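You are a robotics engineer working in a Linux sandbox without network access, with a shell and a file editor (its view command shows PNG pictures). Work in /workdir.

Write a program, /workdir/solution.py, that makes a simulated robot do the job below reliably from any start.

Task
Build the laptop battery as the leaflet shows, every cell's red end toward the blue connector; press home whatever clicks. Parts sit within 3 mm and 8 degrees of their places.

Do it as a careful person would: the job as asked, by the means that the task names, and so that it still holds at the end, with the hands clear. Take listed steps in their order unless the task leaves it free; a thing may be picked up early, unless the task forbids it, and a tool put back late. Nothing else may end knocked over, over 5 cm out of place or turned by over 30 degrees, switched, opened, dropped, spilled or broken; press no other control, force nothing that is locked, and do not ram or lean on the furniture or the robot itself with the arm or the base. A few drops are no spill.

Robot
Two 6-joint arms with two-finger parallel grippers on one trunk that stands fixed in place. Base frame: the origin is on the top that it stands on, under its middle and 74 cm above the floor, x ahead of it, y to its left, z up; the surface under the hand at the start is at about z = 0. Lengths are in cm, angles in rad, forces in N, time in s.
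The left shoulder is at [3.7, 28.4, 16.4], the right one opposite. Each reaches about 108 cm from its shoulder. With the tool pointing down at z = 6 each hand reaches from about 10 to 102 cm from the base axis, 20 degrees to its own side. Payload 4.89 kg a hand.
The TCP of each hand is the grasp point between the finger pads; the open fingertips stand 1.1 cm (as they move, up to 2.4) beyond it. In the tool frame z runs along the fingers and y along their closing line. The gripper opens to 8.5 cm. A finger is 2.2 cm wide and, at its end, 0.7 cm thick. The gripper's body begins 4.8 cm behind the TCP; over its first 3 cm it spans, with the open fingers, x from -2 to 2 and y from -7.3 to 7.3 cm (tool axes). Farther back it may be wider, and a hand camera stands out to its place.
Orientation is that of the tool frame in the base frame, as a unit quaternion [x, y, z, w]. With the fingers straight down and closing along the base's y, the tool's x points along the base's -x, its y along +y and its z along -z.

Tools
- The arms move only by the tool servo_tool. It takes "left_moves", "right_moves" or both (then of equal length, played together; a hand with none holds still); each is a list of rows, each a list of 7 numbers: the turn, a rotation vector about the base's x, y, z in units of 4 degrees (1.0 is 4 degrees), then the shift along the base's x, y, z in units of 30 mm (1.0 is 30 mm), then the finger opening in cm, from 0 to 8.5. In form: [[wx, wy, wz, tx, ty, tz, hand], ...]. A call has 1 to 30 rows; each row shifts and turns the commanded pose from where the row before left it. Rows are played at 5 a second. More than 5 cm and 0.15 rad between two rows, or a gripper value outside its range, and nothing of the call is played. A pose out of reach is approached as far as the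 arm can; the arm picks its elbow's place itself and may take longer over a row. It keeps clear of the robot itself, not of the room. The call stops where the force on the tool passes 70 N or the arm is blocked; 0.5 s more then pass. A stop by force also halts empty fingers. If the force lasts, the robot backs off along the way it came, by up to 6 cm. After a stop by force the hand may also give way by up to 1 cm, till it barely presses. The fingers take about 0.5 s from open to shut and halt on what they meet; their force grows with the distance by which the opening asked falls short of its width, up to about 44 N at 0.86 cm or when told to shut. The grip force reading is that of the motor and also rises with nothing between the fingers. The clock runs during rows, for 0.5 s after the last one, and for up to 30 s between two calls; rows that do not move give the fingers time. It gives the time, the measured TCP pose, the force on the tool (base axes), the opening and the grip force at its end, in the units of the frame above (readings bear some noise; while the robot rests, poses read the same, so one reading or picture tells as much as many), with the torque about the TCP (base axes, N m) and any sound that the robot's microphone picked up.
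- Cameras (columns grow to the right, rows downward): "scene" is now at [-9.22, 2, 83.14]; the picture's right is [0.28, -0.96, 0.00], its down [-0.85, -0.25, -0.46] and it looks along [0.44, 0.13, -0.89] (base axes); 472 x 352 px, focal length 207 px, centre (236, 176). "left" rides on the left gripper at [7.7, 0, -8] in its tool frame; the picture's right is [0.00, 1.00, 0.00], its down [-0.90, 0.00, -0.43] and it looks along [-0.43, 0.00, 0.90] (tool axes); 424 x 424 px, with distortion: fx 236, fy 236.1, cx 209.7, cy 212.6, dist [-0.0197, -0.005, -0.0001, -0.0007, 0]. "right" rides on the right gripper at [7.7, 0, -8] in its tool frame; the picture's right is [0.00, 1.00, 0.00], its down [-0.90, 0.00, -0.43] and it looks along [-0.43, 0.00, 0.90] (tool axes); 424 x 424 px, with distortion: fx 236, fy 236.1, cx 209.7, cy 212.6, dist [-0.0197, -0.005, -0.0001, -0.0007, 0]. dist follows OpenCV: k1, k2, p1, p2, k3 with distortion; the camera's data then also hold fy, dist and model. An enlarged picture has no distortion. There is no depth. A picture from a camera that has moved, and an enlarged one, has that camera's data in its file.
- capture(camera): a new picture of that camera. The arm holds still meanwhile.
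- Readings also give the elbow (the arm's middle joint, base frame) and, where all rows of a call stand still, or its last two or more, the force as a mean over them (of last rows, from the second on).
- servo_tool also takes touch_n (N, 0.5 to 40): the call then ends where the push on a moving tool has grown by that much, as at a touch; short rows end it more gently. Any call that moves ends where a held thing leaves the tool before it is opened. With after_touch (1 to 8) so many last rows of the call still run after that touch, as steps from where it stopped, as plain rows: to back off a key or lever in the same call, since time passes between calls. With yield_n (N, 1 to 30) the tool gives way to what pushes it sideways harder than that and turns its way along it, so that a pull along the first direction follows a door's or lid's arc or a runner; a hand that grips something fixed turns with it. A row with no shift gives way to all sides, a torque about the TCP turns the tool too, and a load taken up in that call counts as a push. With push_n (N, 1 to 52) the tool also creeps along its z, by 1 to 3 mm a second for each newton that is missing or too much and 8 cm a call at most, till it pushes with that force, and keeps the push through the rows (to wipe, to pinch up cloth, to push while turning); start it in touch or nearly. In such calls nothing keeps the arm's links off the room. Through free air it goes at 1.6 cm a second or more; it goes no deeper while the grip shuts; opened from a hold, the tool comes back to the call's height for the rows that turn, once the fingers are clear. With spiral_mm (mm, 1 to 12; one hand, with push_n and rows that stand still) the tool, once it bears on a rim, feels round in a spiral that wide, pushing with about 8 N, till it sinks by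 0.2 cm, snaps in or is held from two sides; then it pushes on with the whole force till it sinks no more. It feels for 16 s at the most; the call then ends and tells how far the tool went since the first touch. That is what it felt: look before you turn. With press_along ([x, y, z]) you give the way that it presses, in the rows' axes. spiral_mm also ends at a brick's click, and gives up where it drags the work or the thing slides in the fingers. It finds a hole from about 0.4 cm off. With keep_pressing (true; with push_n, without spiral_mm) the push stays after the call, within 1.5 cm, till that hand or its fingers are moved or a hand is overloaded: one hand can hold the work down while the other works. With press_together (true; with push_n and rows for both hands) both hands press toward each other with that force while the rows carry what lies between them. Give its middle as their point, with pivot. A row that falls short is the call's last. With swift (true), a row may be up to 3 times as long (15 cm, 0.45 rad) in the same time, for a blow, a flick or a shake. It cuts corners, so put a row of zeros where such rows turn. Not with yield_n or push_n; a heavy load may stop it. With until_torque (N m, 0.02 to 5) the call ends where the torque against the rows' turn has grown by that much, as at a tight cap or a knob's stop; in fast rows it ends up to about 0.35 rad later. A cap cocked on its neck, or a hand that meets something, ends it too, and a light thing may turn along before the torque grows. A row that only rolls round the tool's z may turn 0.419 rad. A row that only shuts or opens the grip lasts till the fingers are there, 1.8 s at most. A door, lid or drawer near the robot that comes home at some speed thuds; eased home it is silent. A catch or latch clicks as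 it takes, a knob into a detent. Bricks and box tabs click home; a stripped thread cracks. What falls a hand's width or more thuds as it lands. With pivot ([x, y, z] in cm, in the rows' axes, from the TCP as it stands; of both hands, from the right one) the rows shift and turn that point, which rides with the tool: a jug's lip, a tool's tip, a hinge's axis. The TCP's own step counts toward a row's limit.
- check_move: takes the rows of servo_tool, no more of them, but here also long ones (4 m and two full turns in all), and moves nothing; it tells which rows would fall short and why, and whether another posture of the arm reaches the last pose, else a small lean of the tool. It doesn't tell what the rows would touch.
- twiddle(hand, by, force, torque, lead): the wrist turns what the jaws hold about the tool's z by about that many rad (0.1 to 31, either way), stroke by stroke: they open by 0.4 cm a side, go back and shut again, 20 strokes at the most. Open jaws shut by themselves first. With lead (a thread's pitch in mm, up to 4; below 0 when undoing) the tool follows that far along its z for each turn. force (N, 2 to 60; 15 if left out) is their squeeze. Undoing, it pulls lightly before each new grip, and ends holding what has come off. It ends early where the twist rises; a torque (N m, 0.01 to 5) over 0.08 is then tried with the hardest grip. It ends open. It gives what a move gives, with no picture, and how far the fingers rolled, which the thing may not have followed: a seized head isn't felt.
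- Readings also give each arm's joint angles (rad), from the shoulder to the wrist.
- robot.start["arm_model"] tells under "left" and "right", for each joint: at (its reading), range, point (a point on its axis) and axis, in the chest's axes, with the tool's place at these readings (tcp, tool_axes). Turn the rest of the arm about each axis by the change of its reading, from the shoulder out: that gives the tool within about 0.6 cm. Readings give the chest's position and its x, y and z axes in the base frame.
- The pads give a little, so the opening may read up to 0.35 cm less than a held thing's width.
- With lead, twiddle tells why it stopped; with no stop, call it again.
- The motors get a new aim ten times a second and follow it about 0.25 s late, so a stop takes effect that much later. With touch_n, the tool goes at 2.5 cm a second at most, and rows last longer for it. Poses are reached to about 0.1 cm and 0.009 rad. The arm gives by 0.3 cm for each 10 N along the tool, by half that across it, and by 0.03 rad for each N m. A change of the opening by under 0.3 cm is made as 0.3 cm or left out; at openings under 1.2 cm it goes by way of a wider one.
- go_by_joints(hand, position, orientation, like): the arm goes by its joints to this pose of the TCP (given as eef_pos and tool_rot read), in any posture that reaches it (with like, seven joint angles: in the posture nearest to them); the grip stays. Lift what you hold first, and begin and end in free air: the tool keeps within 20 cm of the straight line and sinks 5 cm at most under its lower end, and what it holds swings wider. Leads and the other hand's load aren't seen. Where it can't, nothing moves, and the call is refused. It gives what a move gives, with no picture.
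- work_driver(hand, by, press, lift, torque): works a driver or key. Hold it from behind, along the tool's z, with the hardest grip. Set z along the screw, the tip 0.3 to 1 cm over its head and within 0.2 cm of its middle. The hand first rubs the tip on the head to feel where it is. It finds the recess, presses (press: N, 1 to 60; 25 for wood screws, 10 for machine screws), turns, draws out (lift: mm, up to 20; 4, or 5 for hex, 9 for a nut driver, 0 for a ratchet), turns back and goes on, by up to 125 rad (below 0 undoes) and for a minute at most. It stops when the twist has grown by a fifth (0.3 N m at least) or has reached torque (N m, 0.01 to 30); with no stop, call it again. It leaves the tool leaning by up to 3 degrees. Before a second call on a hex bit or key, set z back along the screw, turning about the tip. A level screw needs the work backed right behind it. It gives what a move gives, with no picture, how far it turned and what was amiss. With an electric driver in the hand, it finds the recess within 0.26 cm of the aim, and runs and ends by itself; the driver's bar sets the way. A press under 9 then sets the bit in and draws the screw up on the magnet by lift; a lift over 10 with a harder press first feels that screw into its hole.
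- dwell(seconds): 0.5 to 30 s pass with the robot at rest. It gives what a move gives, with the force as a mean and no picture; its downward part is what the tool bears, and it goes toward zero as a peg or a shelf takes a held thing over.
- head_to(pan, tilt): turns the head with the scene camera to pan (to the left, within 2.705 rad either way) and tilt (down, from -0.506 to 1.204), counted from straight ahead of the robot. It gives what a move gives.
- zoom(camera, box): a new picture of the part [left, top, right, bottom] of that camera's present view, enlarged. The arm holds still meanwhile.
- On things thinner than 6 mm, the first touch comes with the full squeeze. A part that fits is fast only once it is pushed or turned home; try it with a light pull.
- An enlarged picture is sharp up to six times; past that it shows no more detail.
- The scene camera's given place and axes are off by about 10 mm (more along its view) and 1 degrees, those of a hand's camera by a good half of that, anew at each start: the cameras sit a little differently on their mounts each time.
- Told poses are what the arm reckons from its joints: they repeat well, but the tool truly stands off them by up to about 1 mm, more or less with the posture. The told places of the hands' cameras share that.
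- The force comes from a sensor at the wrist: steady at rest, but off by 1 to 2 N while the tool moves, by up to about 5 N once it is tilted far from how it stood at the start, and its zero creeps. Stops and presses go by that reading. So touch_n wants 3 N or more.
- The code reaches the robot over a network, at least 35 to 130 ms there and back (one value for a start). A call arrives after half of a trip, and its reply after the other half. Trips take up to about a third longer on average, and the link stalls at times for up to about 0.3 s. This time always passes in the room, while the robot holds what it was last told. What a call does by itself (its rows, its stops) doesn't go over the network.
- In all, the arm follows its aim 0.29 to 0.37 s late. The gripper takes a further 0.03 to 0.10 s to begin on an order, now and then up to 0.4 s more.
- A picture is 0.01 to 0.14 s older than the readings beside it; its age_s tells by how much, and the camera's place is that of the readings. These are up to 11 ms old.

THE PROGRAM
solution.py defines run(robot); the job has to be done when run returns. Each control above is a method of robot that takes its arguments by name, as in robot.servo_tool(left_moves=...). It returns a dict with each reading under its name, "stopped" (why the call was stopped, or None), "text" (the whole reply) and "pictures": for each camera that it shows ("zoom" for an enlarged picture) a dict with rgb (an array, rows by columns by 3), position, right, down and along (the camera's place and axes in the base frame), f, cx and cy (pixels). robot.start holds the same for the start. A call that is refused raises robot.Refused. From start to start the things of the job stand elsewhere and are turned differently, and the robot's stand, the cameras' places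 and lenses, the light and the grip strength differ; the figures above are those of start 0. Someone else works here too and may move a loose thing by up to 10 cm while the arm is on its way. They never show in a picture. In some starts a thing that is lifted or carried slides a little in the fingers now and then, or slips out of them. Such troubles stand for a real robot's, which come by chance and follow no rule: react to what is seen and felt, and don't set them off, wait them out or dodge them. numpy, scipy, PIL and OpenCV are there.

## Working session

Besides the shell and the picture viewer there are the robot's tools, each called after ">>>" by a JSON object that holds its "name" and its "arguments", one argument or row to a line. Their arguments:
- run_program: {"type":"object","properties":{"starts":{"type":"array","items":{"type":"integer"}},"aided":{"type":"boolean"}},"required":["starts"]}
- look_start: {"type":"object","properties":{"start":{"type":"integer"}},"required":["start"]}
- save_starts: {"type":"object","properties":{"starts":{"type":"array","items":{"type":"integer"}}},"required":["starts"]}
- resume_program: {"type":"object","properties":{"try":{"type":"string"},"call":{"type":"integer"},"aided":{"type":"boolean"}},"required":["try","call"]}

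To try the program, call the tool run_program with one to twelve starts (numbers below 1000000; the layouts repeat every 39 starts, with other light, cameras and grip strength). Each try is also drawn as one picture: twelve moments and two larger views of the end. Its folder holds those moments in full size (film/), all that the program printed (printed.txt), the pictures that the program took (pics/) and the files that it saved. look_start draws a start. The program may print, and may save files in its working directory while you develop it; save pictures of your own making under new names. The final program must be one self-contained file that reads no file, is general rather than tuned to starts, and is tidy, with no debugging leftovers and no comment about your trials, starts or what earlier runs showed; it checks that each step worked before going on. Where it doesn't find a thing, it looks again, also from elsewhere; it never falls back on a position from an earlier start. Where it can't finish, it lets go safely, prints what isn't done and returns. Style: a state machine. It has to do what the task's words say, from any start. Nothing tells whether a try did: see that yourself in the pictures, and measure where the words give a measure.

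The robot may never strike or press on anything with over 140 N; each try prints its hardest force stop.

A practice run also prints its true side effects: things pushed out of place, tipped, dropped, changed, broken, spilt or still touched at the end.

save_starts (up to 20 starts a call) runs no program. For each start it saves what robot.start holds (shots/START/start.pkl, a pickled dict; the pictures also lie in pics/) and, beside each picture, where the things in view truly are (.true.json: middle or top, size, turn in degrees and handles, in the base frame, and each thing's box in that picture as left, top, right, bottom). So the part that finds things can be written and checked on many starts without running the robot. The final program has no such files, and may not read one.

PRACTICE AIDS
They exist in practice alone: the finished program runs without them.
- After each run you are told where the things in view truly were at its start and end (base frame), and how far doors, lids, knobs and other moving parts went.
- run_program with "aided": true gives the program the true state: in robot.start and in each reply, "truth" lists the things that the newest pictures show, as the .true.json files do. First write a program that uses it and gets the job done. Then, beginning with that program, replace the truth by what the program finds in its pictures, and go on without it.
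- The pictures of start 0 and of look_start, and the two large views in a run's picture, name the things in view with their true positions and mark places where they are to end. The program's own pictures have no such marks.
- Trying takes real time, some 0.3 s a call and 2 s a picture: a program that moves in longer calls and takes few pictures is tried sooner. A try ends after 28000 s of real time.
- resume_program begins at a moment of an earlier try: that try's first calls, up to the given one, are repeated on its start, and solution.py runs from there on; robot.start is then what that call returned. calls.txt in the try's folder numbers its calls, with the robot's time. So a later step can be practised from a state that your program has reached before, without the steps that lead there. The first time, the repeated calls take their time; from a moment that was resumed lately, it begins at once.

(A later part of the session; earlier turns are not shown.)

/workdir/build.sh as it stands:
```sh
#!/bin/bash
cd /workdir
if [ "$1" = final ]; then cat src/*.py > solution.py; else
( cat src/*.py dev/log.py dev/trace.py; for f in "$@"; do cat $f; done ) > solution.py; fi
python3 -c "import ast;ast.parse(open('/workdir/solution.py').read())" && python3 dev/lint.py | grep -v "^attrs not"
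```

View /workdir/runs/066_start32/film.png

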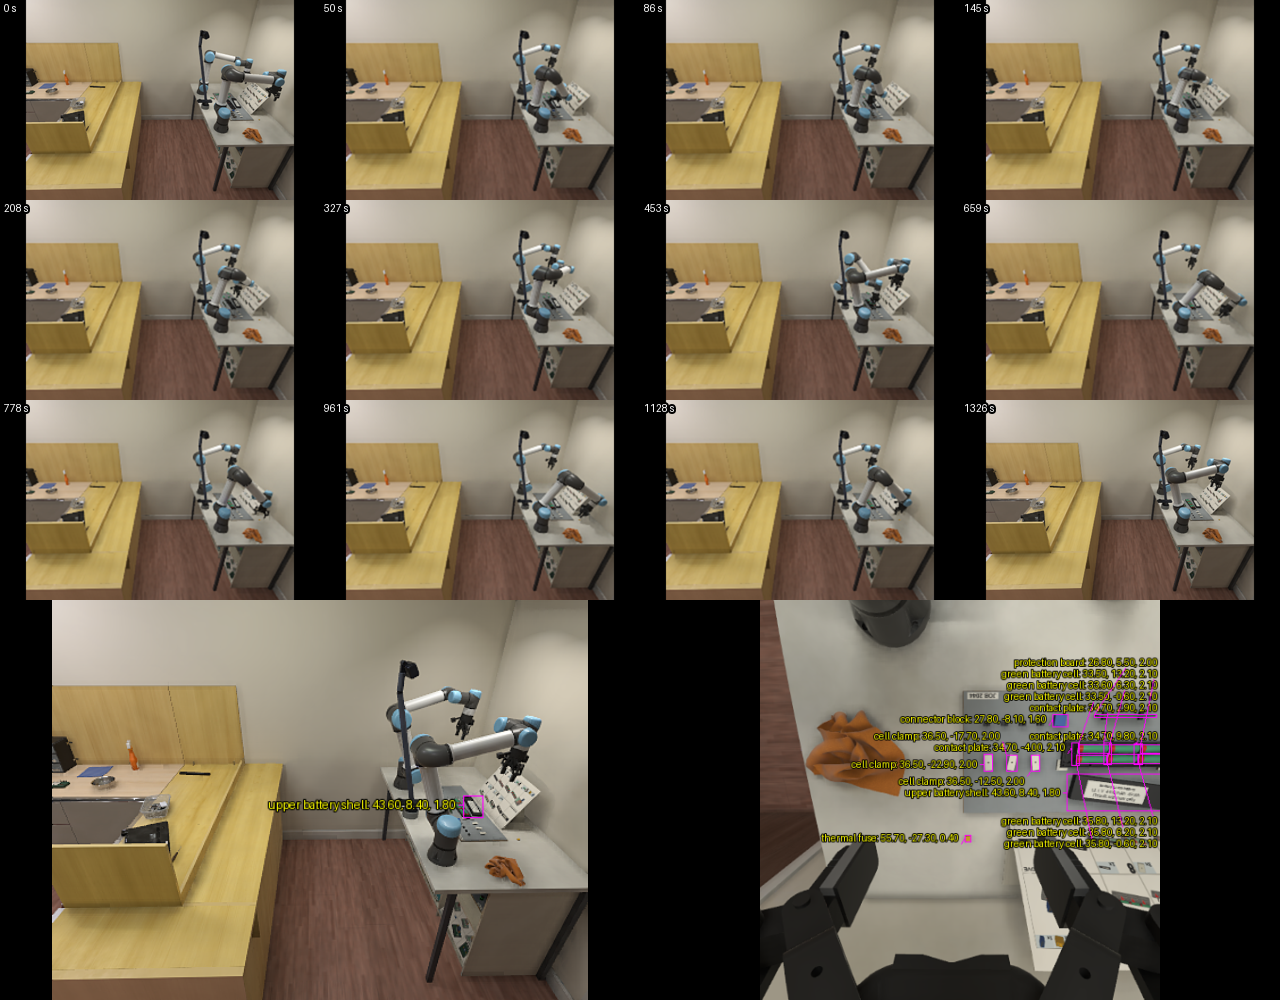

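View /workdir/runs/066_start30/film.png

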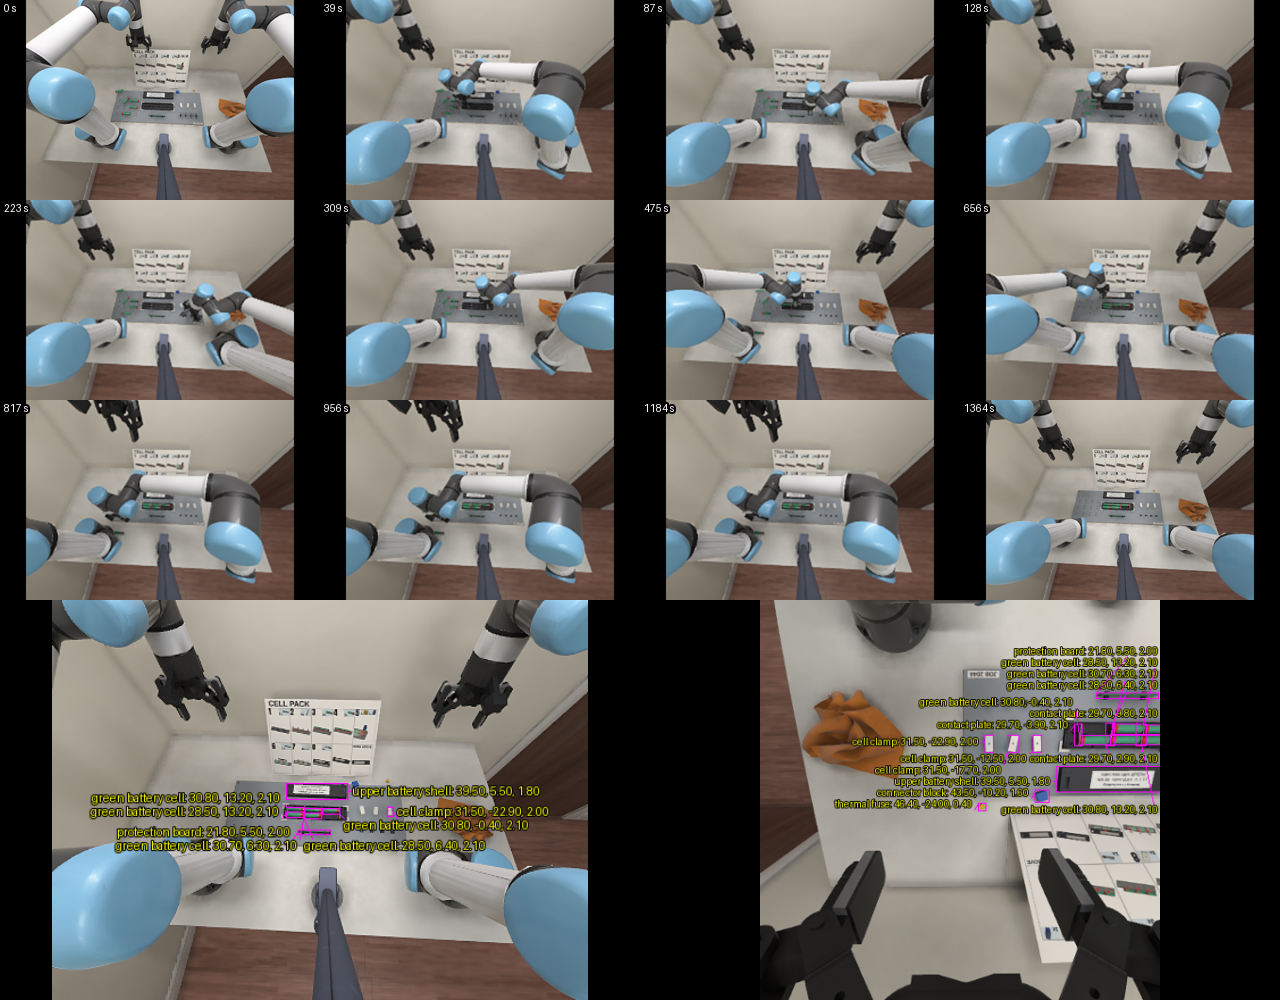

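```bash
cd /workdir && ls runs/066_start32 && uniq -c runs/066_start32/printed.txt | cut -c1-200 && grep -n "blocked" runs/066_start32/calls.txt | head -5 | cut -c1-400; head -c 1500 runs/066_start32/calls.txt; ls runs/066_start32/pics | wc -l; ls runs/066_start32/pics | tail -5; cat dev/raw.py
```

```text
calls.txt
film
film.png
pics
printed.txt
solution.py
      8 pick: the right arm was stopped: stopped in row 8 (right hand): the arm was blocked (hand on something outside); the commanded pose is now the measured one
      1 examine: the right arm was stopped: stopped in row 4 (right hand): the arm was blocked; the commanded pose is now the measured one
     15 pick: the right arm was stopped: stopped in row 8 (right hand): the arm was blocked (hand on something outside); the commanded pose is now the measured one
      1 The thermal fuse at (10.9, -1.6) cm from the shell's middle could not be put in.
      1 Not done: thermal fuse at (10.9, -1.6) cm from the shell's middle; connector at (10.9, 0.6) cm from the shell's middle; protection board at (-0.9, 2.4) cm from the shell's middle; cell clamp a
1 2.9 s servo_tool
2 5.4 s servo_tool
3 5.4 s zoom
4 5.5 s zoom
5 5.6 s zoom
6 5.8 s check_move
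7 7.1 s servo_tool
8 7.2 s check_move
9 11.2 s servo_tool
10 11.3 s zoom
11 11.5 s check_move
12 13.6 s servo_tool
13 13.6 s zoom
14 13.8 s check_move
15 17.2 s servo_tool
16 18.3 s servo_tool
17 19.4 s servo_tool
18 19.5 s zoom
19 19.6 s check_move
20 21.3 s servo_tool
21 21.4 s zoom
22 21.5 s check_move
23 23.2 s servo_tool
24 23.4 s zoom
25 23.6 s check_move
26 27.1 s servo_tool
27 27.1 s zoom
28 27.3 s check_move
29 29.4 s servo_tool
30 29.4 s zoom
31 29.8 s check_move
32 33.2 s servo_tool
33 33.3 s check_move
34 36.8 s servo_tool
35 36.9 s zoom
36 37.0 s check_move
37 39.1 s servo_tool
38 39.1 s zoom
39 39.3 s check_move
40 42.8 s servo_tool
41 42.8 s zoom
42 43.0 s check_move
43 44.7 s servo_tool
44 44.7 s zoom
45 44.9 s check_move
46 46.6 s servo_tool
47 46.6 s zoom
48 46.8 s check_move
49 50.2 s servo_tool
50 50.3 s zoom
51 50.5 s check_move
52 52.5 s servo_tool
53 52.6 s zoom
54 52.9 s zoom
55 53.0 s check_move
56 56.2 s servo_tool
57 56.3 s zoom
58 56.3 s zoom
59 56.6 s check_move
60 58.3 s servo_tool
61 58.3 s zoom
62 58.4 s zoom
63 58.6 s check_move
64 61.1 s servo_tool
65 61.2 s zoom
66 61.4 s zoom
67 61.6 s zoom
68 62.0 s zoom
69 62.3 s check_move
70 65.8 s servo_tool
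71 66.9 s servo_tool
72 70.2 s servo_tool
73 71.6 s servo_tool
74 71.8 s check_move
75 75.3 s servo_tool
76 75.4 s check_move
77 78.9 s servo_tool
78 80.0 s servo_tool
79 81.1 s servo_tool
80 84.5 s serv438
992_zoom.png
995_zoom.json
995_zoom.png
998_zoom.json
998_zoom.png
"""views from the pictures of a run of the final program"""
exec(open('/workdir/dev/off.py').read())
import json
def raw(run,n,arm,width=8.5):
    j=json.load(open(f'/workdir/runs/{run}/pics/{n:03d}_zoom.json')); pic={k:np.array(v) if isinstance(v,list) else v for k,v in j.items()}
    pic['rgb']=cv2.imread(f'/workdir/runs/{run}/pics/{n:03d}_zoom.png')[:,:,::-1].copy()
    arm.pose=Pose(pic['position'],np.column_stack([pic[k] for k in('right','down','along')]))@CAMERA.inverse(); arm.width=width
    v=View(pic,arm); v.raw=pic['rgb']; return v
def numbers(run): return sorted(int(f.split('/')[-1].split('_')[0]) for f in glob.glob(f'/workdir/runs/{run}/pics/*zoom.json'))
```

```bash
cd /workdir && ./build.sh && cat src/f_bench.py && cat dev/trace.py
```

```text
unused globals []
attrs never used []
lines 2615 longest 145


# ---------------------------------------------------------------- what is known of the bench

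class Bench:
    """The job board with all that stands on it and round it."""

    # The holders that stand on the job board, as (middle, size) in the shell's frame.
    HOLDERS = ([((u, -6.5, 0.4), (1.5, 1.0, 0.8)) for u in (17.5, 21.3, 25.1, 28.9)]
               + [((u, -8.0, 0.4), (0.9, 1.7, 0.8)) for u in (-4, 4)]
               + [((u, 1.7, 0.4), (1.2, 2.5, 0.8)) for u in (18.0, 23.2, 28.4)])
    # Flat stretches of the board where a part can be put down, in the same frame.
    CLEARINGS = ([(u, v) for u in (21, 25, 17.5, 29) for v in (8, 10.5)] + [(u, v) for u in (-19, -24, -29) for v in (9, 11)]
                 + [(u, -10) for u in (11, -11, 0, 20)] + [(u, 9.5) for u in (0, 7, -7)])

    def __init__(self, shell, bases):
        self.board = self.shell = shell
        self.bases = bases      # of the arms, as wide as their feet
        self.sighted = False    # whether the shell has been measured since it was last touched
        self.places = leaflet_steps()
        self.parts, self.clutter, self.rejected = [], [], []
        self.misses = 0         # how often a part was not where it was expected
        self.leaflet = leaflet_pose(shell((2, 15.5, -1)), bearing(shell.R[:, 0]))
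        self.leaflet_width = 64

    # where things are

    @property
    def top(self):
        return self.board.p[2]

    def over_board(self, p):
        return np.all(np.abs(self.board.local(p) - BOARD_MIDDLE)[:2] < BOARD_SIZE[:2] / 2)

    def over_shell(self, p, margin=0.0):
        return np.all(np.abs(self.shell.local(p))[:2] < SHELL_SIZE[:2] / 2 + margin)

    def on_bench(self, p):
        """Whether a point lies low, and where an arm can reach it."""
        return abs(p[2] - self.top) < 6 and any(np.linalg.norm((p - base.pose.p)[:2]) < SPAN for base in self.bases)

    def ground(self, p):
        return self.top - (0 if self.over_board(p) else BOARD_SIZE[2])

    def settle(self, view, point, height):
        """The spot along the line of sight to point that lies height over the shell, the board or the table."""
        on_shell, on_board, on_table = (view.at_height(view.project(point), self.top + rise + height) for rise in (1, 0, -BOARD_SIZE[2]))
        return on_shell if self.over_shell(on_shell) else on_board if self.over_board(on_board) else on_table

    def lay(self, kind, views, pose, support):
        """The pose made to rest flat on the board, the table or a holder, if the views bear that out as well."""
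        flat = laid_flat(pose)
        if flat.degrees_from(pose) < (22 if kind is CLAMP else 13) and not self.over_shell(pose.p):
            for ground in (self.top, self.top - BOARD_SIZE[2], self.top + 0.8)[:3 if kind is CLAMP else 2]:
                rise = ground + kind.extent(lowest_axis(pose)) - pose.p[2]
                if abs(rise) < 0.35:
                    resting, backing = fit(LEVEL_CLAMP if kind is CLAMP else kind, flat.raised(rise), views, LEVEL, reach=0.3)
                    if backing > support - (0.25 if kind is CIRCUIT else 0.15):
                        return resting, backing
        return pose, support

    def follow(self, board):
        """Takes all that is on the job board along with it, if a jolt has moved it."""
        if board is not None and (board.cm_from(self.board) > 0.4 or board.degrees_from(self.board) > 1):
            jolt = board @ self.board.inverse()
            for part in self.parts:
                part.pose = jolt @ part.pose if self.over_board(part.pose.p) else part.pose
            self.board = self.shell = board

    def seats(self, place):
        """The poses, alike to look at, in which a part fills the place."""
        return [self.shell @ place.seat @ spin(UP, twin) for twin in place.kind.twins]

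    def place_of(self, part):
        """The open place that a part has got into, and its seat there; or (None, None)."""
        for place in self.places:
            if place.kind is part.kind and not place.filled:
                for seat in self.seats(place):
                    off = np.abs(seat.local(part.pose.p))
                    if np.all(off < (0.5, 0.35, part.kind.caught + 0.15)) and part.kind.aligned(part.pose, seat):
                        return place, seat
        return None, None

    # what the arms keep clear of

    def floor(self):
        return [Solid(self.board @ Pose((0, 0, -6)), (300, 300, 10)), Solid(self.board @ Pose(BOARD_MIDDLE), BOARD_SIZE)]

    def leaflet_solids(self):
        sheet = vec(self.leaflet_width, LEAFLET_SIZE[1], 3)
        stand = flat_pose(self.leaflet.p, bearing(self.leaflet.R[:, 0]))
        return [Solid(self.leaflet @ Pose((0, sheet[1] / 2, -1.5)), sheet),
                Solid(stand @ Pose((0, 10.5, 0)), (self.leaflet_width, 20, 1))]

    def fitted(self, kinds=LOOSE_KINDS, without=None):
        return [place.kind.solid(self.seats(place)[0]) for place in self.places
                if place.filled and place.kind in kinds and place is not without]

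    def battery(self, without=None):
        return ([Solid(self.shell.raised(0.6), (*SHELL_SIZE[:2], 1.2))] + self.fitted(without=without)
                + [Solid(self.shell @ Pose((peg, MIDDLE_RIB, 1.2)), (0.6, 0.4, 2.5)) for peg in PEGS])

    def things(self, without=None):
        """All that stands on the floor, but for one part or one filled place."""
        brackets = [Solid(self.board @ Pose((u * 11.9, v * 2.6, 0.25)), (2.2, 2.2, 0.5)) for u, v in product((-1, 1), repeat=2)]
        holders = [Solid(self.board @ Pose(middle), size) for middle, size in self.HOLDERS]
        loose = [part.kind.solid(part.pose) for part in self.parts if part is not without]
        return MAST + self.leaflet_solids() + self.clutter + brackets + holders + self.battery(without) + loose

    def bears(self, part, pose):
        """Whether the part, at that pose, lies on something and is not sunk into the board or the table."""
        body = pose(part.kind.points)
        gaps = [solid.distance(body).min() for solid in self.floor() + self.things(part)]
        return min(gaps) < 0.6 and min(gaps[:2]) > -0.45

    def hidden(self, eye, point):
        """Whether the leaflet, the mast or an arm's base stands between an eye and a point."""
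        sight = np.linspace(eye, point, 60)
        return (any(solid.distance(sight).min() < 0 for solid in (self.leaflet_solids()[0], *MAST[1:]))
                or any(base.distance(sight).min() < -1.2 for base in self.bases))

    # the loose parts

    def known(self, kind):
        return [part for part in self.parts if part.kind is kind]

    def wanted(self, kind):
        """How many parts of a kind are still to be found."""
        return sum(place.kind is kind and not place.filled for place in self.places) - len(self.known(kind))

    def neighbours(self, part):
        return [other for other in self.parts if other is not part and other.kind.solid(other.pose).distance(part.pose.p)[0] < 4]

    def accounted_for(self, kind, pose, but=None):
        """Whether something seen at pose is a thing that is known already, other than the part given."""
        lookalikes = {FUSE: (PLATE, CONNECTOR), CLAMP: (COVER,)}.get(kind, ())
        others = [part for part in self.parts if part is not but]
        known = self.fitted((kind, *lookalikes)) + [part.kind.solid(part.pose) for part in others if part.kind in lookalikes]
        alike = [part for part in others if part.kind is kind]
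        near = 1.4 if but is None else min(1.4, but.pose.cm_from(pose))
        return (any(solid.distance(pose.p)[0] < 0.3 for solid in known)
                or any(solid.distance(pose.p)[0] < -0.5 for solid in self.clutter)
                or any(part.pose.cm_from(pose) < near for part in alike)
                or any(kind.solid(part.pose).distance(pose.p)[0] < 0.7 for part in alike if but is None or part.proven))

    def take_in(self, view, kinds=(COVER, *LOOSE_KINDS[:-1])):
        """Adds the loose parts and the cloth that a picture shows."""
        for _, area, outline in view.blobs(view.tint("orange") > 0.5, self.top + 1):
            middle, length, width, heading = rectangle(outline)
            if area > 25 and width > 3:
                self.clutter.append(Solid(flat_pose(middle, heading), (length + 1, width + 1, 9)))
        for kind in kinds:
            if all(place.filled for place in self.places if place.kind is kind):
                continue
            for pose in kind.spot(view, self):
                plain = view.inside(view.project(pose.p), 8) and self.on_bench(pose.p) and not self.hidden(view.camera.p, pose.p)
                rejected = any(part.kind is kind and part.pose.cm_from(pose) < 1 for part in self.rejected)
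                likely = self.wanted(kind) > 0 or not self.over_shell(pose.p, 1)
                if plain and likely and not rejected and not self.accounted_for(kind, pose):
                    self.parts.append(Part(kind, pose))

    def update(self, part, pose):
        """Notes where a part has been recognised, and strikes off what was only another sighting of it."""
        part.pose, part.proven = pose, True
        self.parts = [other for other in self.parts if other is part or other.kind is not part.kind or other.pose.cm_from(pose) > 1]

    def note_neighbours(self, part, views):
        """Measures what lies round a part in close views of it."""
        self.take_in(views[0], (CELL, FUSE, CONNECTOR))
        for other in self.neighbours(part):
            if other.kind in (CELL, COVER, FUSE, CONNECTOR):
                kind = other.kind
                pose, support = kind.recognise(other, views, self) if isinstance(kind, Block) else kind.measure(other.pose, views)
                other.pose = pose if support > 0.5 else other.pose

    def strike_off(self, part):
        self.parts.remove(part)
        self.misses += 1
        if not part.proven:
            self.rejected.append(part)
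import traceback, copy, sys, os
STATES='survey calibrate take_stock sound search choose examine miss clear_way nudge shove pick hand_over set_aside insert press check inspect_circuit prop_up inspect_plate straighten recover leave'.split()
LIMIT=[3000]; ASM=[None]; CALLS=[0]; T0=time.time()
KEY={'cell':'green battery','upper shell':'upper battery','lower shell':'lower battery'}
def _near(kind,p):
    T=[t for t in TRUTH[0] if KEY.get(kind.name,kind.name) in t['name']]
    return min(T,key=lambda t:np.linalg.norm(np.array(t['centre'])-p)) if T else None
def _truth(kind,p):
    t=_near(kind,p)
    return 'T%s y%d t%d'%(t['centre'],t.get('yaw'),t.get('tilt')) if t else ''
FITS=[]; DEPTH=[0]
_fit=fit
def fit(kind,start,views,spread,frame=np.eye(3),reach=0.5):
    pose,s=_fit(kind,start,views,spread,frame,reach)
    FITS.append(dict(state=TAG[0],kind=kind.name,start=(start.p,start.R),views=[v.index for v in views],spread=spread,frame=frame,reach=reach,pose=(pose.p,pose.R),support=s))
    if not DEPTH[0]:
        d=frame.T@(pose.p-start.p); w=np.degrees(frame.T@rotvec(pose.R@start.R.T))
        print('   #%d %s v%s sup %.2f %s y%.1f t%.1f d%s w%s %s'%(len(FITS)-1,kind.name[-9:],[v.index for v in views],s,pose.p,bearing(pose.R[:,0]),angle_between(pose.R[:,2],UP),d,w.round(1),_truth(kind,pose.p)))
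    return pose,s
def _quiet(cls,name,show):
    f=cls.__dict__[name]
    def g(self,*a,**k):
        DEPTH[0]+=1
        try: r=f(self,*a,**k)
        finally: DEPTH[0]-=1
        if not DEPTH[0]: show(self,r,a)
        return r
    setattr(cls,name,g)
def _showfit(word):
    return lambda s,r,a:print('   %s %s v%s #%d sup %.2f %s y%.1f t%.1f R2%s %s'%(word,s.name[-9:],[v.index for v in a[1]],len(FITS)-1,r[1],r[0].p,bearing(r[0].R[:,0]),angle_between(r[0].R[:,2],UP),r[0].R[2],_truth(s,r[0].p)))
_quiet(Kind,'recognise',_showfit('recognise'))
_quiet(StandingPlate,'measure',_showfit('standing'))
_quiet(Bench,'take_in',lambda s,r,a:print('   take_in v%d'%a[0].index,{k.name[-5:]:s.wanted(k) for k in LOOSE_KINDS if s.wanted(k)}))
_feel=Arm.feel
def feel(self,goal,*a,**k):
    r=_feel(self,goal,*a,**k); asm=ASM[0]
    gap=' in shell %s turn %s'%((asm.bench.shell@asm.place.seat).local(self.part_pose.p),np.degrees(rotvec(self.pose.R@goal.R.T))) if TAG[0]=='insert' and self.grip else ''
    if r or TAG[0]!='pick': print('   feel',a,'touch' if r else 'free','left',self.pose.p-goal.p,'F',self.force,'w',self.width,gap)
    return r
Arm.feel=feel
_mv=Arm.move
def mv(self,*stops,**k):
    try: return _mv(self,*stops,**k)
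    except Trouble as t:
        if 'fell short' in str(t): print('   SHORT goal',stops[-1].p,stops[-1].R[:,2],'pose',self.pose.p,'deg %.1f'%self.pose.degrees_from(stops[-1]),'elbow %.1f roll %d'%(self.elbow_room(self.pose),self.roll(self.pose)),'F',self.force)
        raise
Arm.move=mv
_push=Arm.push
def push(self,*a):
    z=self.pose.p[2]; n=self.snaps; _push(self,*a); print('   push snaps',self.snaps-n,'F',self.force,'dz %.2f'%(self.pose.p[2]-z))
Arm.push=push
_read=Arm.read
def read(self,reply):
    _read(self,reply); NOW[0]=reply.get('t',0)
    for l in reply['text'].split('\n'):
        if not l.startswith(('t:','left','right','chest','head','stops so far')) and 'as much as was asked' not in l: print('   !!',l[:200],'t=%.1f'%NOW[0],self.pose.p)
Arm.read=read
_mount=solve_mount
def solve_mount(arm,sightings,shell):
    r=_mount(arm,sightings,shell); print('   mount',arm.name,[len(c) for _,c in sightings],'rms %.3f'%r[1],r[0].p,'y%.2f'%bearing(r[0].R[:,0])); return r
_ms=measure_shell
def measure_shell(views,shell):
    r=_ms(views,shell); T=[t for t in TRUTH[0] if 'lower battery' in t['name']]
    FITS.append(dict(state=TAG[0],kind='lower shell',start=(shell.p,shell.R),views=[v.index for v in views],pose=(r.p,r.R) if r else None))
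    print('   shell v%d'%views[0].index,'%s y%.2f d%s'%(r.p,bearing(r.R[:,0]),shell.local(r.p)[:2]) if r else None,T[0]['centre'] if T else ''); return r
_plan=Crew.plan_grip
def plan_grip(self,*a):
    t=time.time(); g=_plan(self,*a)
    print('   plan',self.arm.name,'%s cost %.1f open %.2f roll %d z%s%s'%(g.purpose,g.cost,g.opening,self.arm.roll(g.tool),g.tool.R[:,2],' grounded'*bool(g.grounded)) if g else None,'%.1fs'%(time.time()-t)); return g
Crew.plan_grip=plan_grip
_hold=Crew.check_hold
def check_hold(self,*a):
    arm=self.arm; before=arm.part_pose; r=_hold(self,*a); t=_near(self.part.kind,before.p)
    if t: print('   HOLD %s truth-expected (tool axes) %s tilt %d; taken %s'%(self.part.kind.name[-9:],(np.array(t['centre'])-before.p)@arm.pose.R,t['tilt'],(arm.part_pose.p-before.p)@arm.pose.R))
    return r
Crew.check_hold=check_hold
_take=Crew.take
def take(self,grip):
    try: _take(self,grip)
    finally: print('   take w %.2f (%.2f)'%(self.arm.width,grip.width),'F',self.arm.force)
Crew.take=take
LAST={}
def verdict(asm):
    sh=[t for t in TRUTH[0] if 'lower battery' in t['name']]
    if not sh and TAG[0]!='end': return
    if not sh: sh=[t for t in TRUTH[0] if 'upper battery' in t['name'] and asm.bench.over_shell(np.array(t['centre']))]
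    if not sh: sh=[dict(centre=asm.bench.shell.p,yaw=round(bearing(asm.bench.shell.R[:,0])))]
    S=flat_pose(np.array(sh[0]['centre'])*(1,1,0)+(0,0,1),sh[0]['yaw'])
    for i,pl in enumerate(asm.bench.places):
        t=_near(pl.kind,S(pl.seat.p))
        if t and np.linalg.norm(S.local(t['centre'])-pl.seat.p)<1.5:
            LAST[i]=(S.local(t['centre'])-pl.seat.p,wrap(t['yaw']-sh[0]['yaw'],360 if pl.kind.twins==(0,) else 180),t['tilt'])
_snap2=Arm.snap
def snap2(self,*a,**k):
    v=_snap2(self,*a,**k)
    if ASM[0].bench: verdict(ASM[0])
    return v
Arm.snap=snap2
def _state(name):
    f=getattr(Assembly,name)
    def g(self):
        TAG[0]=name
        if time.time()-T0>LIMIT[0]: raise KeyboardInterrupt
        if name not in('choose',): print('[%s] t=%.0f call=%d %s'%(name,NOW[0],CALLS[0],('%s %s'%(self.place.kind.name,self.place.seat.p[:2])) if self.place and name in('examine','search') else ''),flush=True)
        if name=='choose': checkpoint(self)
        try: r=f(self)
        except (Trouble,self.left.robot.Refused): raise
        except Exception:
            print('EXC '+traceback.format_exc()[-900:].replace('\n','\n   ')); raise
        if name=='take_stock':
            print('   leaflet',self.bench.leaflet.p,self.bench.leaflet_width,'clutter',[c.pose.p for c in self.bench.clutter],'offset',self.right.offset)
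            print('   '+'; '.join('%s %s %d'%(p.kind.name[-5:],p.pose.p.round(1),bearing(p.pose.R[:,0])) for p in self.bench.parts))
        if name=='press': print('   heights',np.array(self.heights),'snapped',self.snapped)
        return after(self,name,r)
    setattr(Assembly,name,g)
for n in STATES: _state(n)
def checkpoint(asm): pass
def after(asm,name,r): return r
START=int(os.getcwd().split('start')[-1]) if 'start' in os.getcwd() else -1
class Counted:
    def __init__(s,r): s._r=r
    def __getattr__(s,k):
        f=getattr(s._r,k)
        if k in('start','Refused'): return f
        def g(*a,**kw): CALLS[0]+=1; return f(*a,**kw)
        return g
def run(robot):
    out=open('trace.txt','w'); real=sys.stdout
    class Tee:
        def write(s,x): out.write(x); out.flush()
        def flush(s): pass
    sys.stdout=Tee()
    try:
        asm=ASM[0]=Assembly(Counted(robot)); asm.run()
    except BaseException: print(traceback.format_exc())
    try:
        if TRUTH[0] and asm.bench:
            BEFORE=dict(LAST); LAST.clear(); TAG[0]='end'
            for arm in asm.arms: arm.snap(asm.bench.shell.p,30)
            print('   under the cover:',sorted(LAST),'before',BEFORE.get(12),'after',LAST.get(12))
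            for i in BEFORE: LAST.setdefault(i,BEFORE[i])
    except BaseException: print(traceback.format_exc())
    bad=[]
    for i,(d,y,t) in sorted(LAST.items()):
        k=asm.bench.places[i].kind; print('   FINAL',i,k.name,d,y,t)
        if np.linalg.norm(d)>0.25 or abs(y)>6 or (t>6 and k is not CELL): bad.append('%d:%s%s y%d t%d'%(i,k.name[-5:],d.round(1),y,t))
    sys.stdout=real; out.close()
    save(fits=FITS)
    L=open('trace.txt').read().split('\n')
    notes=[l[:70] for l in L if l and not l.startswith(('[','   '))]
    print('real %.0f s | %d seen, off: %s | %d notes:'%(time.time()-T0,len(LAST),bad,len(notes)),' | '.join(notes[-4:]))
_upr=Slab.uprightness
def uprightness(self,end,view):
    r=_upr(self,end,view); print('   upright v%d %.1f scale %d top way'%(view.index,r,view.scale(end.p)),end.R[:,1],'end',end.p); FITS.append(dict(state='upright',kind=self.name,views=[view.index],end=(end.p,end.R),merit=r)); return r
Slab.uprightness=uprightness
_cs=Crew.clear_spots
def clear_spots(self,grip):
    r=_cs(self,grip); print('   spots',len(r),'failures',self.part.failures); return r
Crew.clear_spots=clear_spots
_lr=Crew.low_route
def low_route(self,arm,goal,*a,**k):
    r=_lr(self,arm,goal,*a,**k)
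    if r is None: print('   no low route to',goal.p,'clear start %.2f goal %.2f'%tuple(arm.clearance(p,arm.grip.width,self.solids(arm),arm.load) for p in (arm.aim,goal)))
    return r
Crew.low_route=low_route
_ti=Bench.take_in
def take_in(self,view,*a):
    n=list(self.parts); r=_ti(self,view,*a)
    if TAG[0] not in('take_stock',):
        for p in self.parts:
            if p not in n: print('   NEW v%d'%view.index,p.kind.name,p.pose.p,_truth(p.kind,p.pose.p))
    return r
Bench.take_in=take_in
_trim=Arm.trim
def trim(self,c): print('   trim',self.name,c); _trim(self,c)
Arm.trim=trim
_follow=Bench.follow
def follow(self,b):
    old=self.board; _follow(self,b)
    if b is None: print('   board not seen')
    elif self.board is not old: print('board moved',old.p,b.p,bearing(b.R[:,0]))
Bench.follow=follow
_play=Arm.play
def play(self,poses,**k):
    r=_play(self,poses,**k)
    if TAG[0]=='press' and self.force[2]>25: print('      pushing F',self.force,'pose',self.pose.p,'aim',self.aim.p)
    return r
Arm.play=play
_quiet(Kind,'astray',lambda s,r,a:r and print('   ASTRAY',s.name,a[0].local(r.p),_truth(s,r.p)))
_oh=Circuit.overhang
def overhang(self,view,seat):
    r=_oh(self,view,seat); print('   overhang v%d %.2f'%(view.index,r),_truth(self,seat.p)); return r
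Circuit.overhang=overhang

TILT={}; FROZEN=[0]
_read2=Arm.read
def read2(self,reply):
    _read2(self,reply); asm=ASM[0]
    if not asm or not asm.bench: return
    sh=asm.bench.shell
    for t in reply.get('truth',[]):
        if t['name'] in('contact plate','protection board'):
            d=sh.local(t['centre']); k=int(np.argmin(np.abs(np.array(SLOTS)-d[0]))) if 'plate' in t['name'] else 'B'
            if abs(d[1])<3 and abs(d[0])<12 and abs(d[2]-1.1)<0.25:
                if abs(t['tilt']-TILT.get(k,0))>=2:
                    print('   TILT',k,TILT.get(k,0),'->',t['tilt'],'off %.2f'%(d[0]-SLOTS[k] if k!='B' else d[1]-2.365),'y',t['yaw'],TAG[0],asm.place and asm.place.kind.name,'call',CALLS[0],'tool',sh.local(self.pose.p),'F',self.force,'SNAP'*('heard: snap' in reply['text']))
                    TILT[k]=t['tilt']
Arm.read=read2
_snap3=Arm.snap
def snap3(self,*a,**k):
    v=_snap3(self,*a,**k); asm=ASM[0]
    if TRUTH[0] and not FROZEN[0] and asm.bench and asm.bench.places[3].filled and sum('plate' in t['name'] for t in TRUTH[0])==4:
        T=self.robot.capture(camera=self.name).get('truth',[]); FROZEN[0]=sum('plate' in t['name'] for t in T)==4; print('   capture',FROZEN[0])
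    return v
Arm.snap=snap3
```

>>> {"name": "run_program", "arguments": {
  "starts": [30,32],
  "aided": true
}}

```text
start 30: the program ran to its end; ended at 1336 s after 1334 calls; force stops 0; side effects: none; picture: runs/067_start30/film.png
truly, at the start (base frame, cm): green battery cell middle [22.8, 28.4, 1.9], turned 90.0 degrees; green battery cell middle [42.5, 37.8, 1.9], turned 109.0 degrees; green battery cell middle [28.2, 23.7, 1.9], turned -90.0 degrees; green battery cell middle [33.7, 30.6, 2.1], turned -28.0 degrees; green battery cell middle [33.6, 23.7, 1.9], turned -90.0 degrees; protection board middle [21.8, 5.5, 2.0], turned -90.0 degrees; cell clamp middle [31.5, -12.5, 2.0], turned -82.0 degrees; cell clamp middle [31.5, -17.7, 2.0], turned -100.0 degrees; cell clamp middle [31.5, -22.9, 2.0], turned -86.0 degrees; connector block middle [43.5, -10.2, 1.6], turned 9.0 degrees; thermal fuse middle [46.4, -24.0, 0.4], turned 38.0 degrees; upper battery shell middle [39.5, 5.5, 1.8], turned -90.0 degrees; battery leaflet middle [57.5, 4.0, 13.3], turned -89.0 degrees; lower battery shell middle [29.8, 5.5, 2.2], turned -90.0 degrees; grey job board middle [30.3, 5.5, 1.0], turned -90.0 degrees
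truly, at the end (base frame, cm): contact plate middle [29.7, 16.7, 2.1], turned -90.0 degrees; contact plate middle [29.7, 9.8, 2.1], turned -90.0 degrees; contact plate middle [29.7, 2.9, 2.1], turned -89.0 degrees; contact plate middle [29.7, -3.8, 2.1], turned -90.0 degrees; green battery cell middle [30.7, -0.4, 2.1], turned -90.0 degrees; green battery cell middle [8.6, 30.8, 0.9], turned -94.0 degrees; green battery cell middle [28.6, 6.4, 2.1], turned -90.0 degrees; green battery cell middle [30.8, 6.3, 2.1], turned -90.0 degrees; green battery cell middle [28.5, 13.2, 2.1], turned -90.0 degrees; green battery cell middle [30.8, 13.3, 2.1], turned -90.0 degrees; protection board middle [21.8, 5.5, 2.0], turned -90.0 degrees; cell clamp middle [31.5, -12.5, 2.0], turned -82.0 degrees; cell clamp middle [31.5, -17.7, 2.0], turned -100.0 degrees; cell clamp middle [31.5, -22.9, 2.0], turned -86.0 degrees; connector block middle [43.5, -10.2, 1.6], turned 9.0 degrees; thermal fuse middle [46.4, -24.0, 0.4], turned 38.0 degrees
real 1247 s | 9 seen, off: [] | 2 notes: The cell at (6.0, -1.4) cm from the shell's middle could not be put in | Not done: cell at (6.0, -1.4) cm from the shell's middle; thermal fuse

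start 32: the program ran to its end; ended at 1357 s after 989 calls; force stops 0; side effects: none; picture: runs/067_start32/film.png
truly, at the start (base frame, cm): green battery cell middle [43.5, 36.9, 1.9], turned 107.0 degrees; green battery cell middle [33.2, 23.7, 1.9], turned -90.0 degrees; green battery cell middle [41.1, 25.3, 1.9], turned 44.0 degrees; cell clamp middle [36.5, -12.5, 2.0], turned -82.0 degrees; cell clamp middle [36.5, -17.7, 2.0], turned -100.0 degrees; cell clamp middle [36.5, -22.9, 2.0], turned -86.0 degrees; thermal fuse middle [55.7, -27.3, 0.4], turned 94.0 degrees; upper battery shell middle [43.6, 8.4, 1.8], turned 83.0 degrees; battery leaflet middle [60.8, 3.5, 13.3], turned -92.0 degrees; lower battery shell middle [34.8, 5.5, 2.2], turned -90.0 degrees; grey job board middle [35.3, 5.5, 1.0], turned -90.0 degrees; orange cloth middle [33.8, -53.1, 1.7], its own corners [[31.4, -49.2, 0.1], [26.1, -56.9, 0.3], [36.8, -61.6, 0.1], [44.6, -44.0, 0.1]], 29% lying open
truly, at the end (base frame, cm): contact plate middle [34.7, 16.7, 2.1], turned -90.0 degrees; contact plate middle [34.7, 9.7, 2.1], turned -90.0 degrees; contact plate middle [34.7, 2.9, 2.1], turned -90.0 degrees; contact plate middle [34.7, -4.0, 2.1], turned -89.0 degrees; green battery cell middle [33.5, -0.6, 2.1], turned -90.0 degrees; green battery cell middle [35.8, 13.1, 2.1], turned -90.0 degrees; green battery cell middle [33.4, 6.3, 2.1], turned -90.0 degrees; green battery cell middle [35.7, 6.3, 2.1], turned -90.0 degrees; green battery cell middle [33.4, 13.1, 2.1], turned -90.0 degrees; green battery cell middle [35.7, -0.6, 2.1], turned -90.0 degrees; protection board middle [26.8, 5.5, 2.0], turned -90.0 degrees; cell clamp middle [36.5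, -12.5, 2.0], turned -82.0 degrees; cell clamp middle [36.5, -17.7, 2.0], turned -100.0 degrees; cell clamp middle [36.5, -22.9, 2.0], turned -86.0 degrees; connector block middle [32.8, -9.5, 1.6], turned -47.0 degrees; thermal fuse middle [55.7, -27.3, 0.4], turned 94.0 degrees
real 1199 s | 10 seen, off: [] | 26 notes: pick: the right arm was stopped: stopped in row 8 (right hand): the ar | pick: the right arm was stopped: stopped in row 8 (right hand): the ar | The thermal fuse at (10.9, -1.6) cm from the shell's middle could not  | Not done: thermal fuse at (10.9, -1.6) cm from the shell's middle; con
```

```bash
cd /workdir && grep -n "thermal fuse \[" runs/067_start32/trace.txt | head -3; awk '/thermal fuse \[/{f=1} f' runs/067_start32/trace.txt | cut -c1-220 | head -60; grep -n "examine: the right" -B8 runs/067_start32/trace.txt | cut -c1-220; echo ======; awk '/cell \[ 5.97 -1.35\]|cell \[ 5.98 -1.35\]/{f=1} f' runs/067_start30/trace.txt | cut -c1-200 | head -40
```

```text
223:[examine] t=655 call=511 thermal fuse [10.88 -1.59]
236:[examine] t=680 call=528 thermal fuse [10.88 -1.59]
255:[examine] t=710 call=547 thermal fuse [10.88 -1.59]
[examine] t=655 call=511 thermal fuse [10.88 -1.59]
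   recognise rmal fuse v[103, 104, 105] #362 sup 0.88 [ 55.69 -27.33   0.41] y-85.4 t90.0 R2[-0. -1.  0.] T[55.7, -27.3, 0.4] y94 t90
   take_in v103 {'clamp': -1}
   plan right roll cost 3.0 open 2.10 roll 1 z[-0.57 -0.05 -0.82] 1.0s
[pick] t=674 call=525 
   !! the right wrist leant on something, up to 122 N t=677.1 [ 56.52 -27.27   6.41]
   !! hardest press of base, trunk or arm so far: 33 N t=677.1 [ 56.52 -27.27   6.41]
   !! stopped in row 8 (right hand): the arm was blocked (hand on something outside); the commanded pose is now the measured one t=677.1 [ 56.52 -27.27   6.41]
pick: the right arm was stopped: stopped in row 8 (right hand): the arm was blocked (hand on something outside); the commanded pose is now the measured one
[recover] t=677 call=526 
   !! hardest press of base, trunk or arm so far: 33 N t=678.2 [ 56.51 -27.29   6.41]
   !! hardest press of base, trunk or arm so far: 33 N t=680.5 [ 56.51 -27.39   8.93]
   feel (20,) free left [-0.01 -0.08  0.02] F [-2.  -0.2  0.7] w 2.75 
[examine] t=680 call=528 thermal fuse [10.88 -1.59]
   !! hardest press of base, trunk or arm so far: 33 N t=685.4 [41.06 -4.65 12.65]
   !! hardest press of base, trunk or arm so far: 33 N t=687.6 [41.09 15.35 12.63]
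   shell v106 [34.86  5.37  1.04] y-89.87 d[0.02 0.02] [34.9, 5.5, 2.2]
   !! hardest press of base, trunk or arm so far: 33 N t=693.3 [ 61.37 -27.36  11.27]
   !! hardest press of base, trunk or arm so far: 33 N t=697.7 [ 54.45 -23.91   7.61]
   !! hardest press of base, trunk or arm so far: 33 N t=702.5 [ 52.89 -29.74   7.65]
   recognise rmal fuse v[108, 109, 110] #377 sup 0.87 [ 55.67 -27.33   0.43] y-85.4 t90.0 R2[ 0. -1.  0.] T[55.7, -27.3, 0.4] y94 t90
   take_in v108 {'clamp': -1}
   plan right roll cost 3.0 open 2.10 roll 1 z[-0.57 -0.05 -0.82] 0.8s
[pick] t=702 call=544 
   !! the right wrist leant on something, up to 51 N t=706.5 [ 55.22 -27.47   6.68]
   !! hardest press of base, trunk or arm so far: 50 N t=706.5 [ 55.22 -27.47   6.68]
   !! stopped in row 8 (right hand): the arm was blocked (hand on something outside); the commanded pose is now the measured one t=706.5 [ 55.22 -27.47   6.68]
pick: the right arm was stopped: stopped in row 8 (right hand): the arm was blocked (hand on something outside); the commanded pose is now the measured one
[recover] t=706 call=545 
   !! hardest press of base, trunk or arm so far: 50 N t=707.8 [ 55.22 -27.48   6.68]
   !! hardest press of base, trunk or arm so far: 50 N t=710.0 [ 55.19 -27.55   9.23]
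   feel (20,) free left [-0.04 -0.03  0.05] F [-1.4  0.2  0.5] w 2.67 
[examine] t=710 call=547 thermal fuse [10.88 -1.59]
   !! hardest press of base, trunk or arm so far: 50 N t=714.0 [41.12 -4.67 12.58]
   !! hardest press of base, trunk or arm so far: 50 N t=716.0 [41.11 15.4  12.58]
   shell v111 [34.85  5.37  1.04] y-89.94 d[-0.   -0.01] [34.9, 5.5, 2.2]
   !! hardest press of base, trunk or arm so far: 50 N t=721.7 [ 61.39 -27.39  11.2 ]
   !! hardest press of base, trunk or arm so far: 50 N t=726.1 [ 54.49 -24.     7.5 ]
   !! hardest press of base, trunk or arm so far: 50 N t=730.9 [ 52.93 -29.74   7.51]
   recognise rmal fuse v[113, 114, 115] #392 sup 0.88 [ 55.67 -27.33   0.42] y-85.5 t90.0 R2[-0. -1.  0.] T[55.7, -27.3, 0.4] y94 t90
   take_in v113 {'clamp': -1}
   plan right roll cost 3.0 open 2.10 roll 1 z[-0.57 -0.04 -0.82] 1.4s
[pick] t=731 call=563 
   !! the right wrist leant on something, up to 131 N t=734.8 [ 56.6  -27.41   6.36]
   !! hardest press of base, trunk or arm so far: 50 N t=734.8 [ 56.6  -27.41   6.36]
   !! stopped in row 8 (right hand): the arm was blocked (hand on something outside); the commanded pose is now the measured one t=734.8 [ 56.6  -27.41   6.36]
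pick: the right arm was stopped: stopped in row 8 (right hand): the arm was blocked (hand on something outside); the commanded pose is now the measured one
[recover] t=735 call=564 
   !! hardest press of base, trunk or arm so far: 50 N t=736.1 [ 56.59 -27.43   6.35]
   !! hardest press of base, trunk or arm so far: 50 N t=738.4 [ 56.55 -27.53   8.92]
   feel (20,) free left [-0.06 -0.06  0.06] F [-1.8 -0.1  0.7] w 2.73 
[examine] t=738 call=566 thermal fuse [10.88 -1.59]
   !! hardest press of base, trunk or arm so far: 50 N t=742.5 [41.18 -4.65 12.65]
   !! hardest press of base, trunk or arm so far: 50 N t=744.8 [41.05 15.36 12.63]
   shell v116 [34.84  5.36  1.04] y-90.08 d[ 0.01 -0.01] [34.9, 5.5, 2.2]
   !! hardest press of base, trunk or arm so far: 50 N t=750.6 [ 61.39 -27.33  11.23]
   !! hardest press of base, trunk or arm so far: 50 N t=755.0 [ 54.51 -23.98   7.55]
   !! hardest press of base, trunk or arm so far: 50 N t=759.8 [ 52.96 -29.71   7.59]
   recognise rmal fuse v[118, 119, 120] #406 sup 0.90 [ 55.68 -27.34   0.41] y94.6 t90.0 R2[0. 1. 0.] T[55.7, -27.3, 0.4] y94 t90
   take_in v118 {'clamp': -1}
======
[examine] t=657 call=562 cell [ 5.97 -1.35]
   shell v128 [29.93  5.5   1.03] y-90.07 d[0.02 0.01] [29.9, 5.5, 2.2]
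   recognise cell v[130, 131] #366 sup 0.69 [ 8.58 30.84  0.96] y-93.4 t0.0 R2[ 0. -0.  1.] T[8.6, 30.8, 0.9] y-94 t141
   take_in v130 {'ector': -1, 'clamp': -2}
   plan right None 8.5s
[clear_way] t=682 call=599 
[nudge] t=682 call=599 
[examine] t=698 call=605 cell [ 5.97 -1.35]
   recognise cell v[132, 133] #377 sup 0.68 [ 8.58 30.84  0.96] y-93.4 t0.0 R2[ 0. -0.  1.] T[8.6, 30.8, 0.9] y-94 t141
   take_in v132 {'ector': -1, 'clamp': -2}
   plan right None 6.1s
[clear_way] t=712 call=631 
[nudge] t=712 call=631 
[examine] t=726 call=637 cell [ 5.97 -1.35]
   recognise cell v[134, 135] #388 sup 0.68 [ 8.58 30.85  0.97] y-93.4 t0.0 R2[ 0. -0.  1.] T[8.6, 30.8, 0.9] y-94 t141
   take_in v134 {'ector': -1, 'clamp': -2}
   plan right None 7.9s
[clear_way] t=740 call=661 
[nudge] t=740 call=661 
[examine] t=753 call=665 cell [ 5.97 -1.35]
   recognise cell v[136, 137] #401 sup 0.71 [ 8.57 30.85  0.93] y-93.4 t0.0 R2[ 0. -0.  1.] T[8.6, 30.8, 0.9] y-94 t141
   take_in v136 {'ector': -1, 'clamp': -2}
   plan right None 8.3s
[clear_way] t=769 call=693 
[nudge] t=769 call=693 
[examine] t=783 call=697 cell [ 5.97 -1.35]
   recognise cell v[138, 139] #412 sup 0.70 [ 8.55 30.85  0.95] y-93.4 t0.0 R2[ 0. -0.  1.] T[8.6, 30.8, 0.9] y-94 t141
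   take_in v138 {'ector': -1, 'clamp': -2}
   plan right None 5.5s
[clear_way] t=798 call=725 
[nudge] t=798 call=725 
[examine] t=810 call=729 cell [ 5.97 -1.35]
   recognise cell v[140, 141] #425 sup 0.70 [ 8.57 30.83  0.94] y-93.3 t0.0 R2[ 0. -0.  1.] T[8.6, 30.8, 0.9] y-94 t141
   take_in v140 {'ector': -1, 'clamp': -2}
   plan right None 5.3s
[clear_way] t=824 call=755 
[nudge] t=824 call=755 
[examine] t=838 call=761 cell [ 5.97 -1.35]
   recognise cell v[142, 143] #438 sup 0.67 [ 8.58 30.83  0.96] y-93.4 t0.0 R2[ 0. -0.  1.] T[8.6, 30.8, 0.9] y-94 t141
   take_in v142 {'ector': -1, 'clamp': -2}
```

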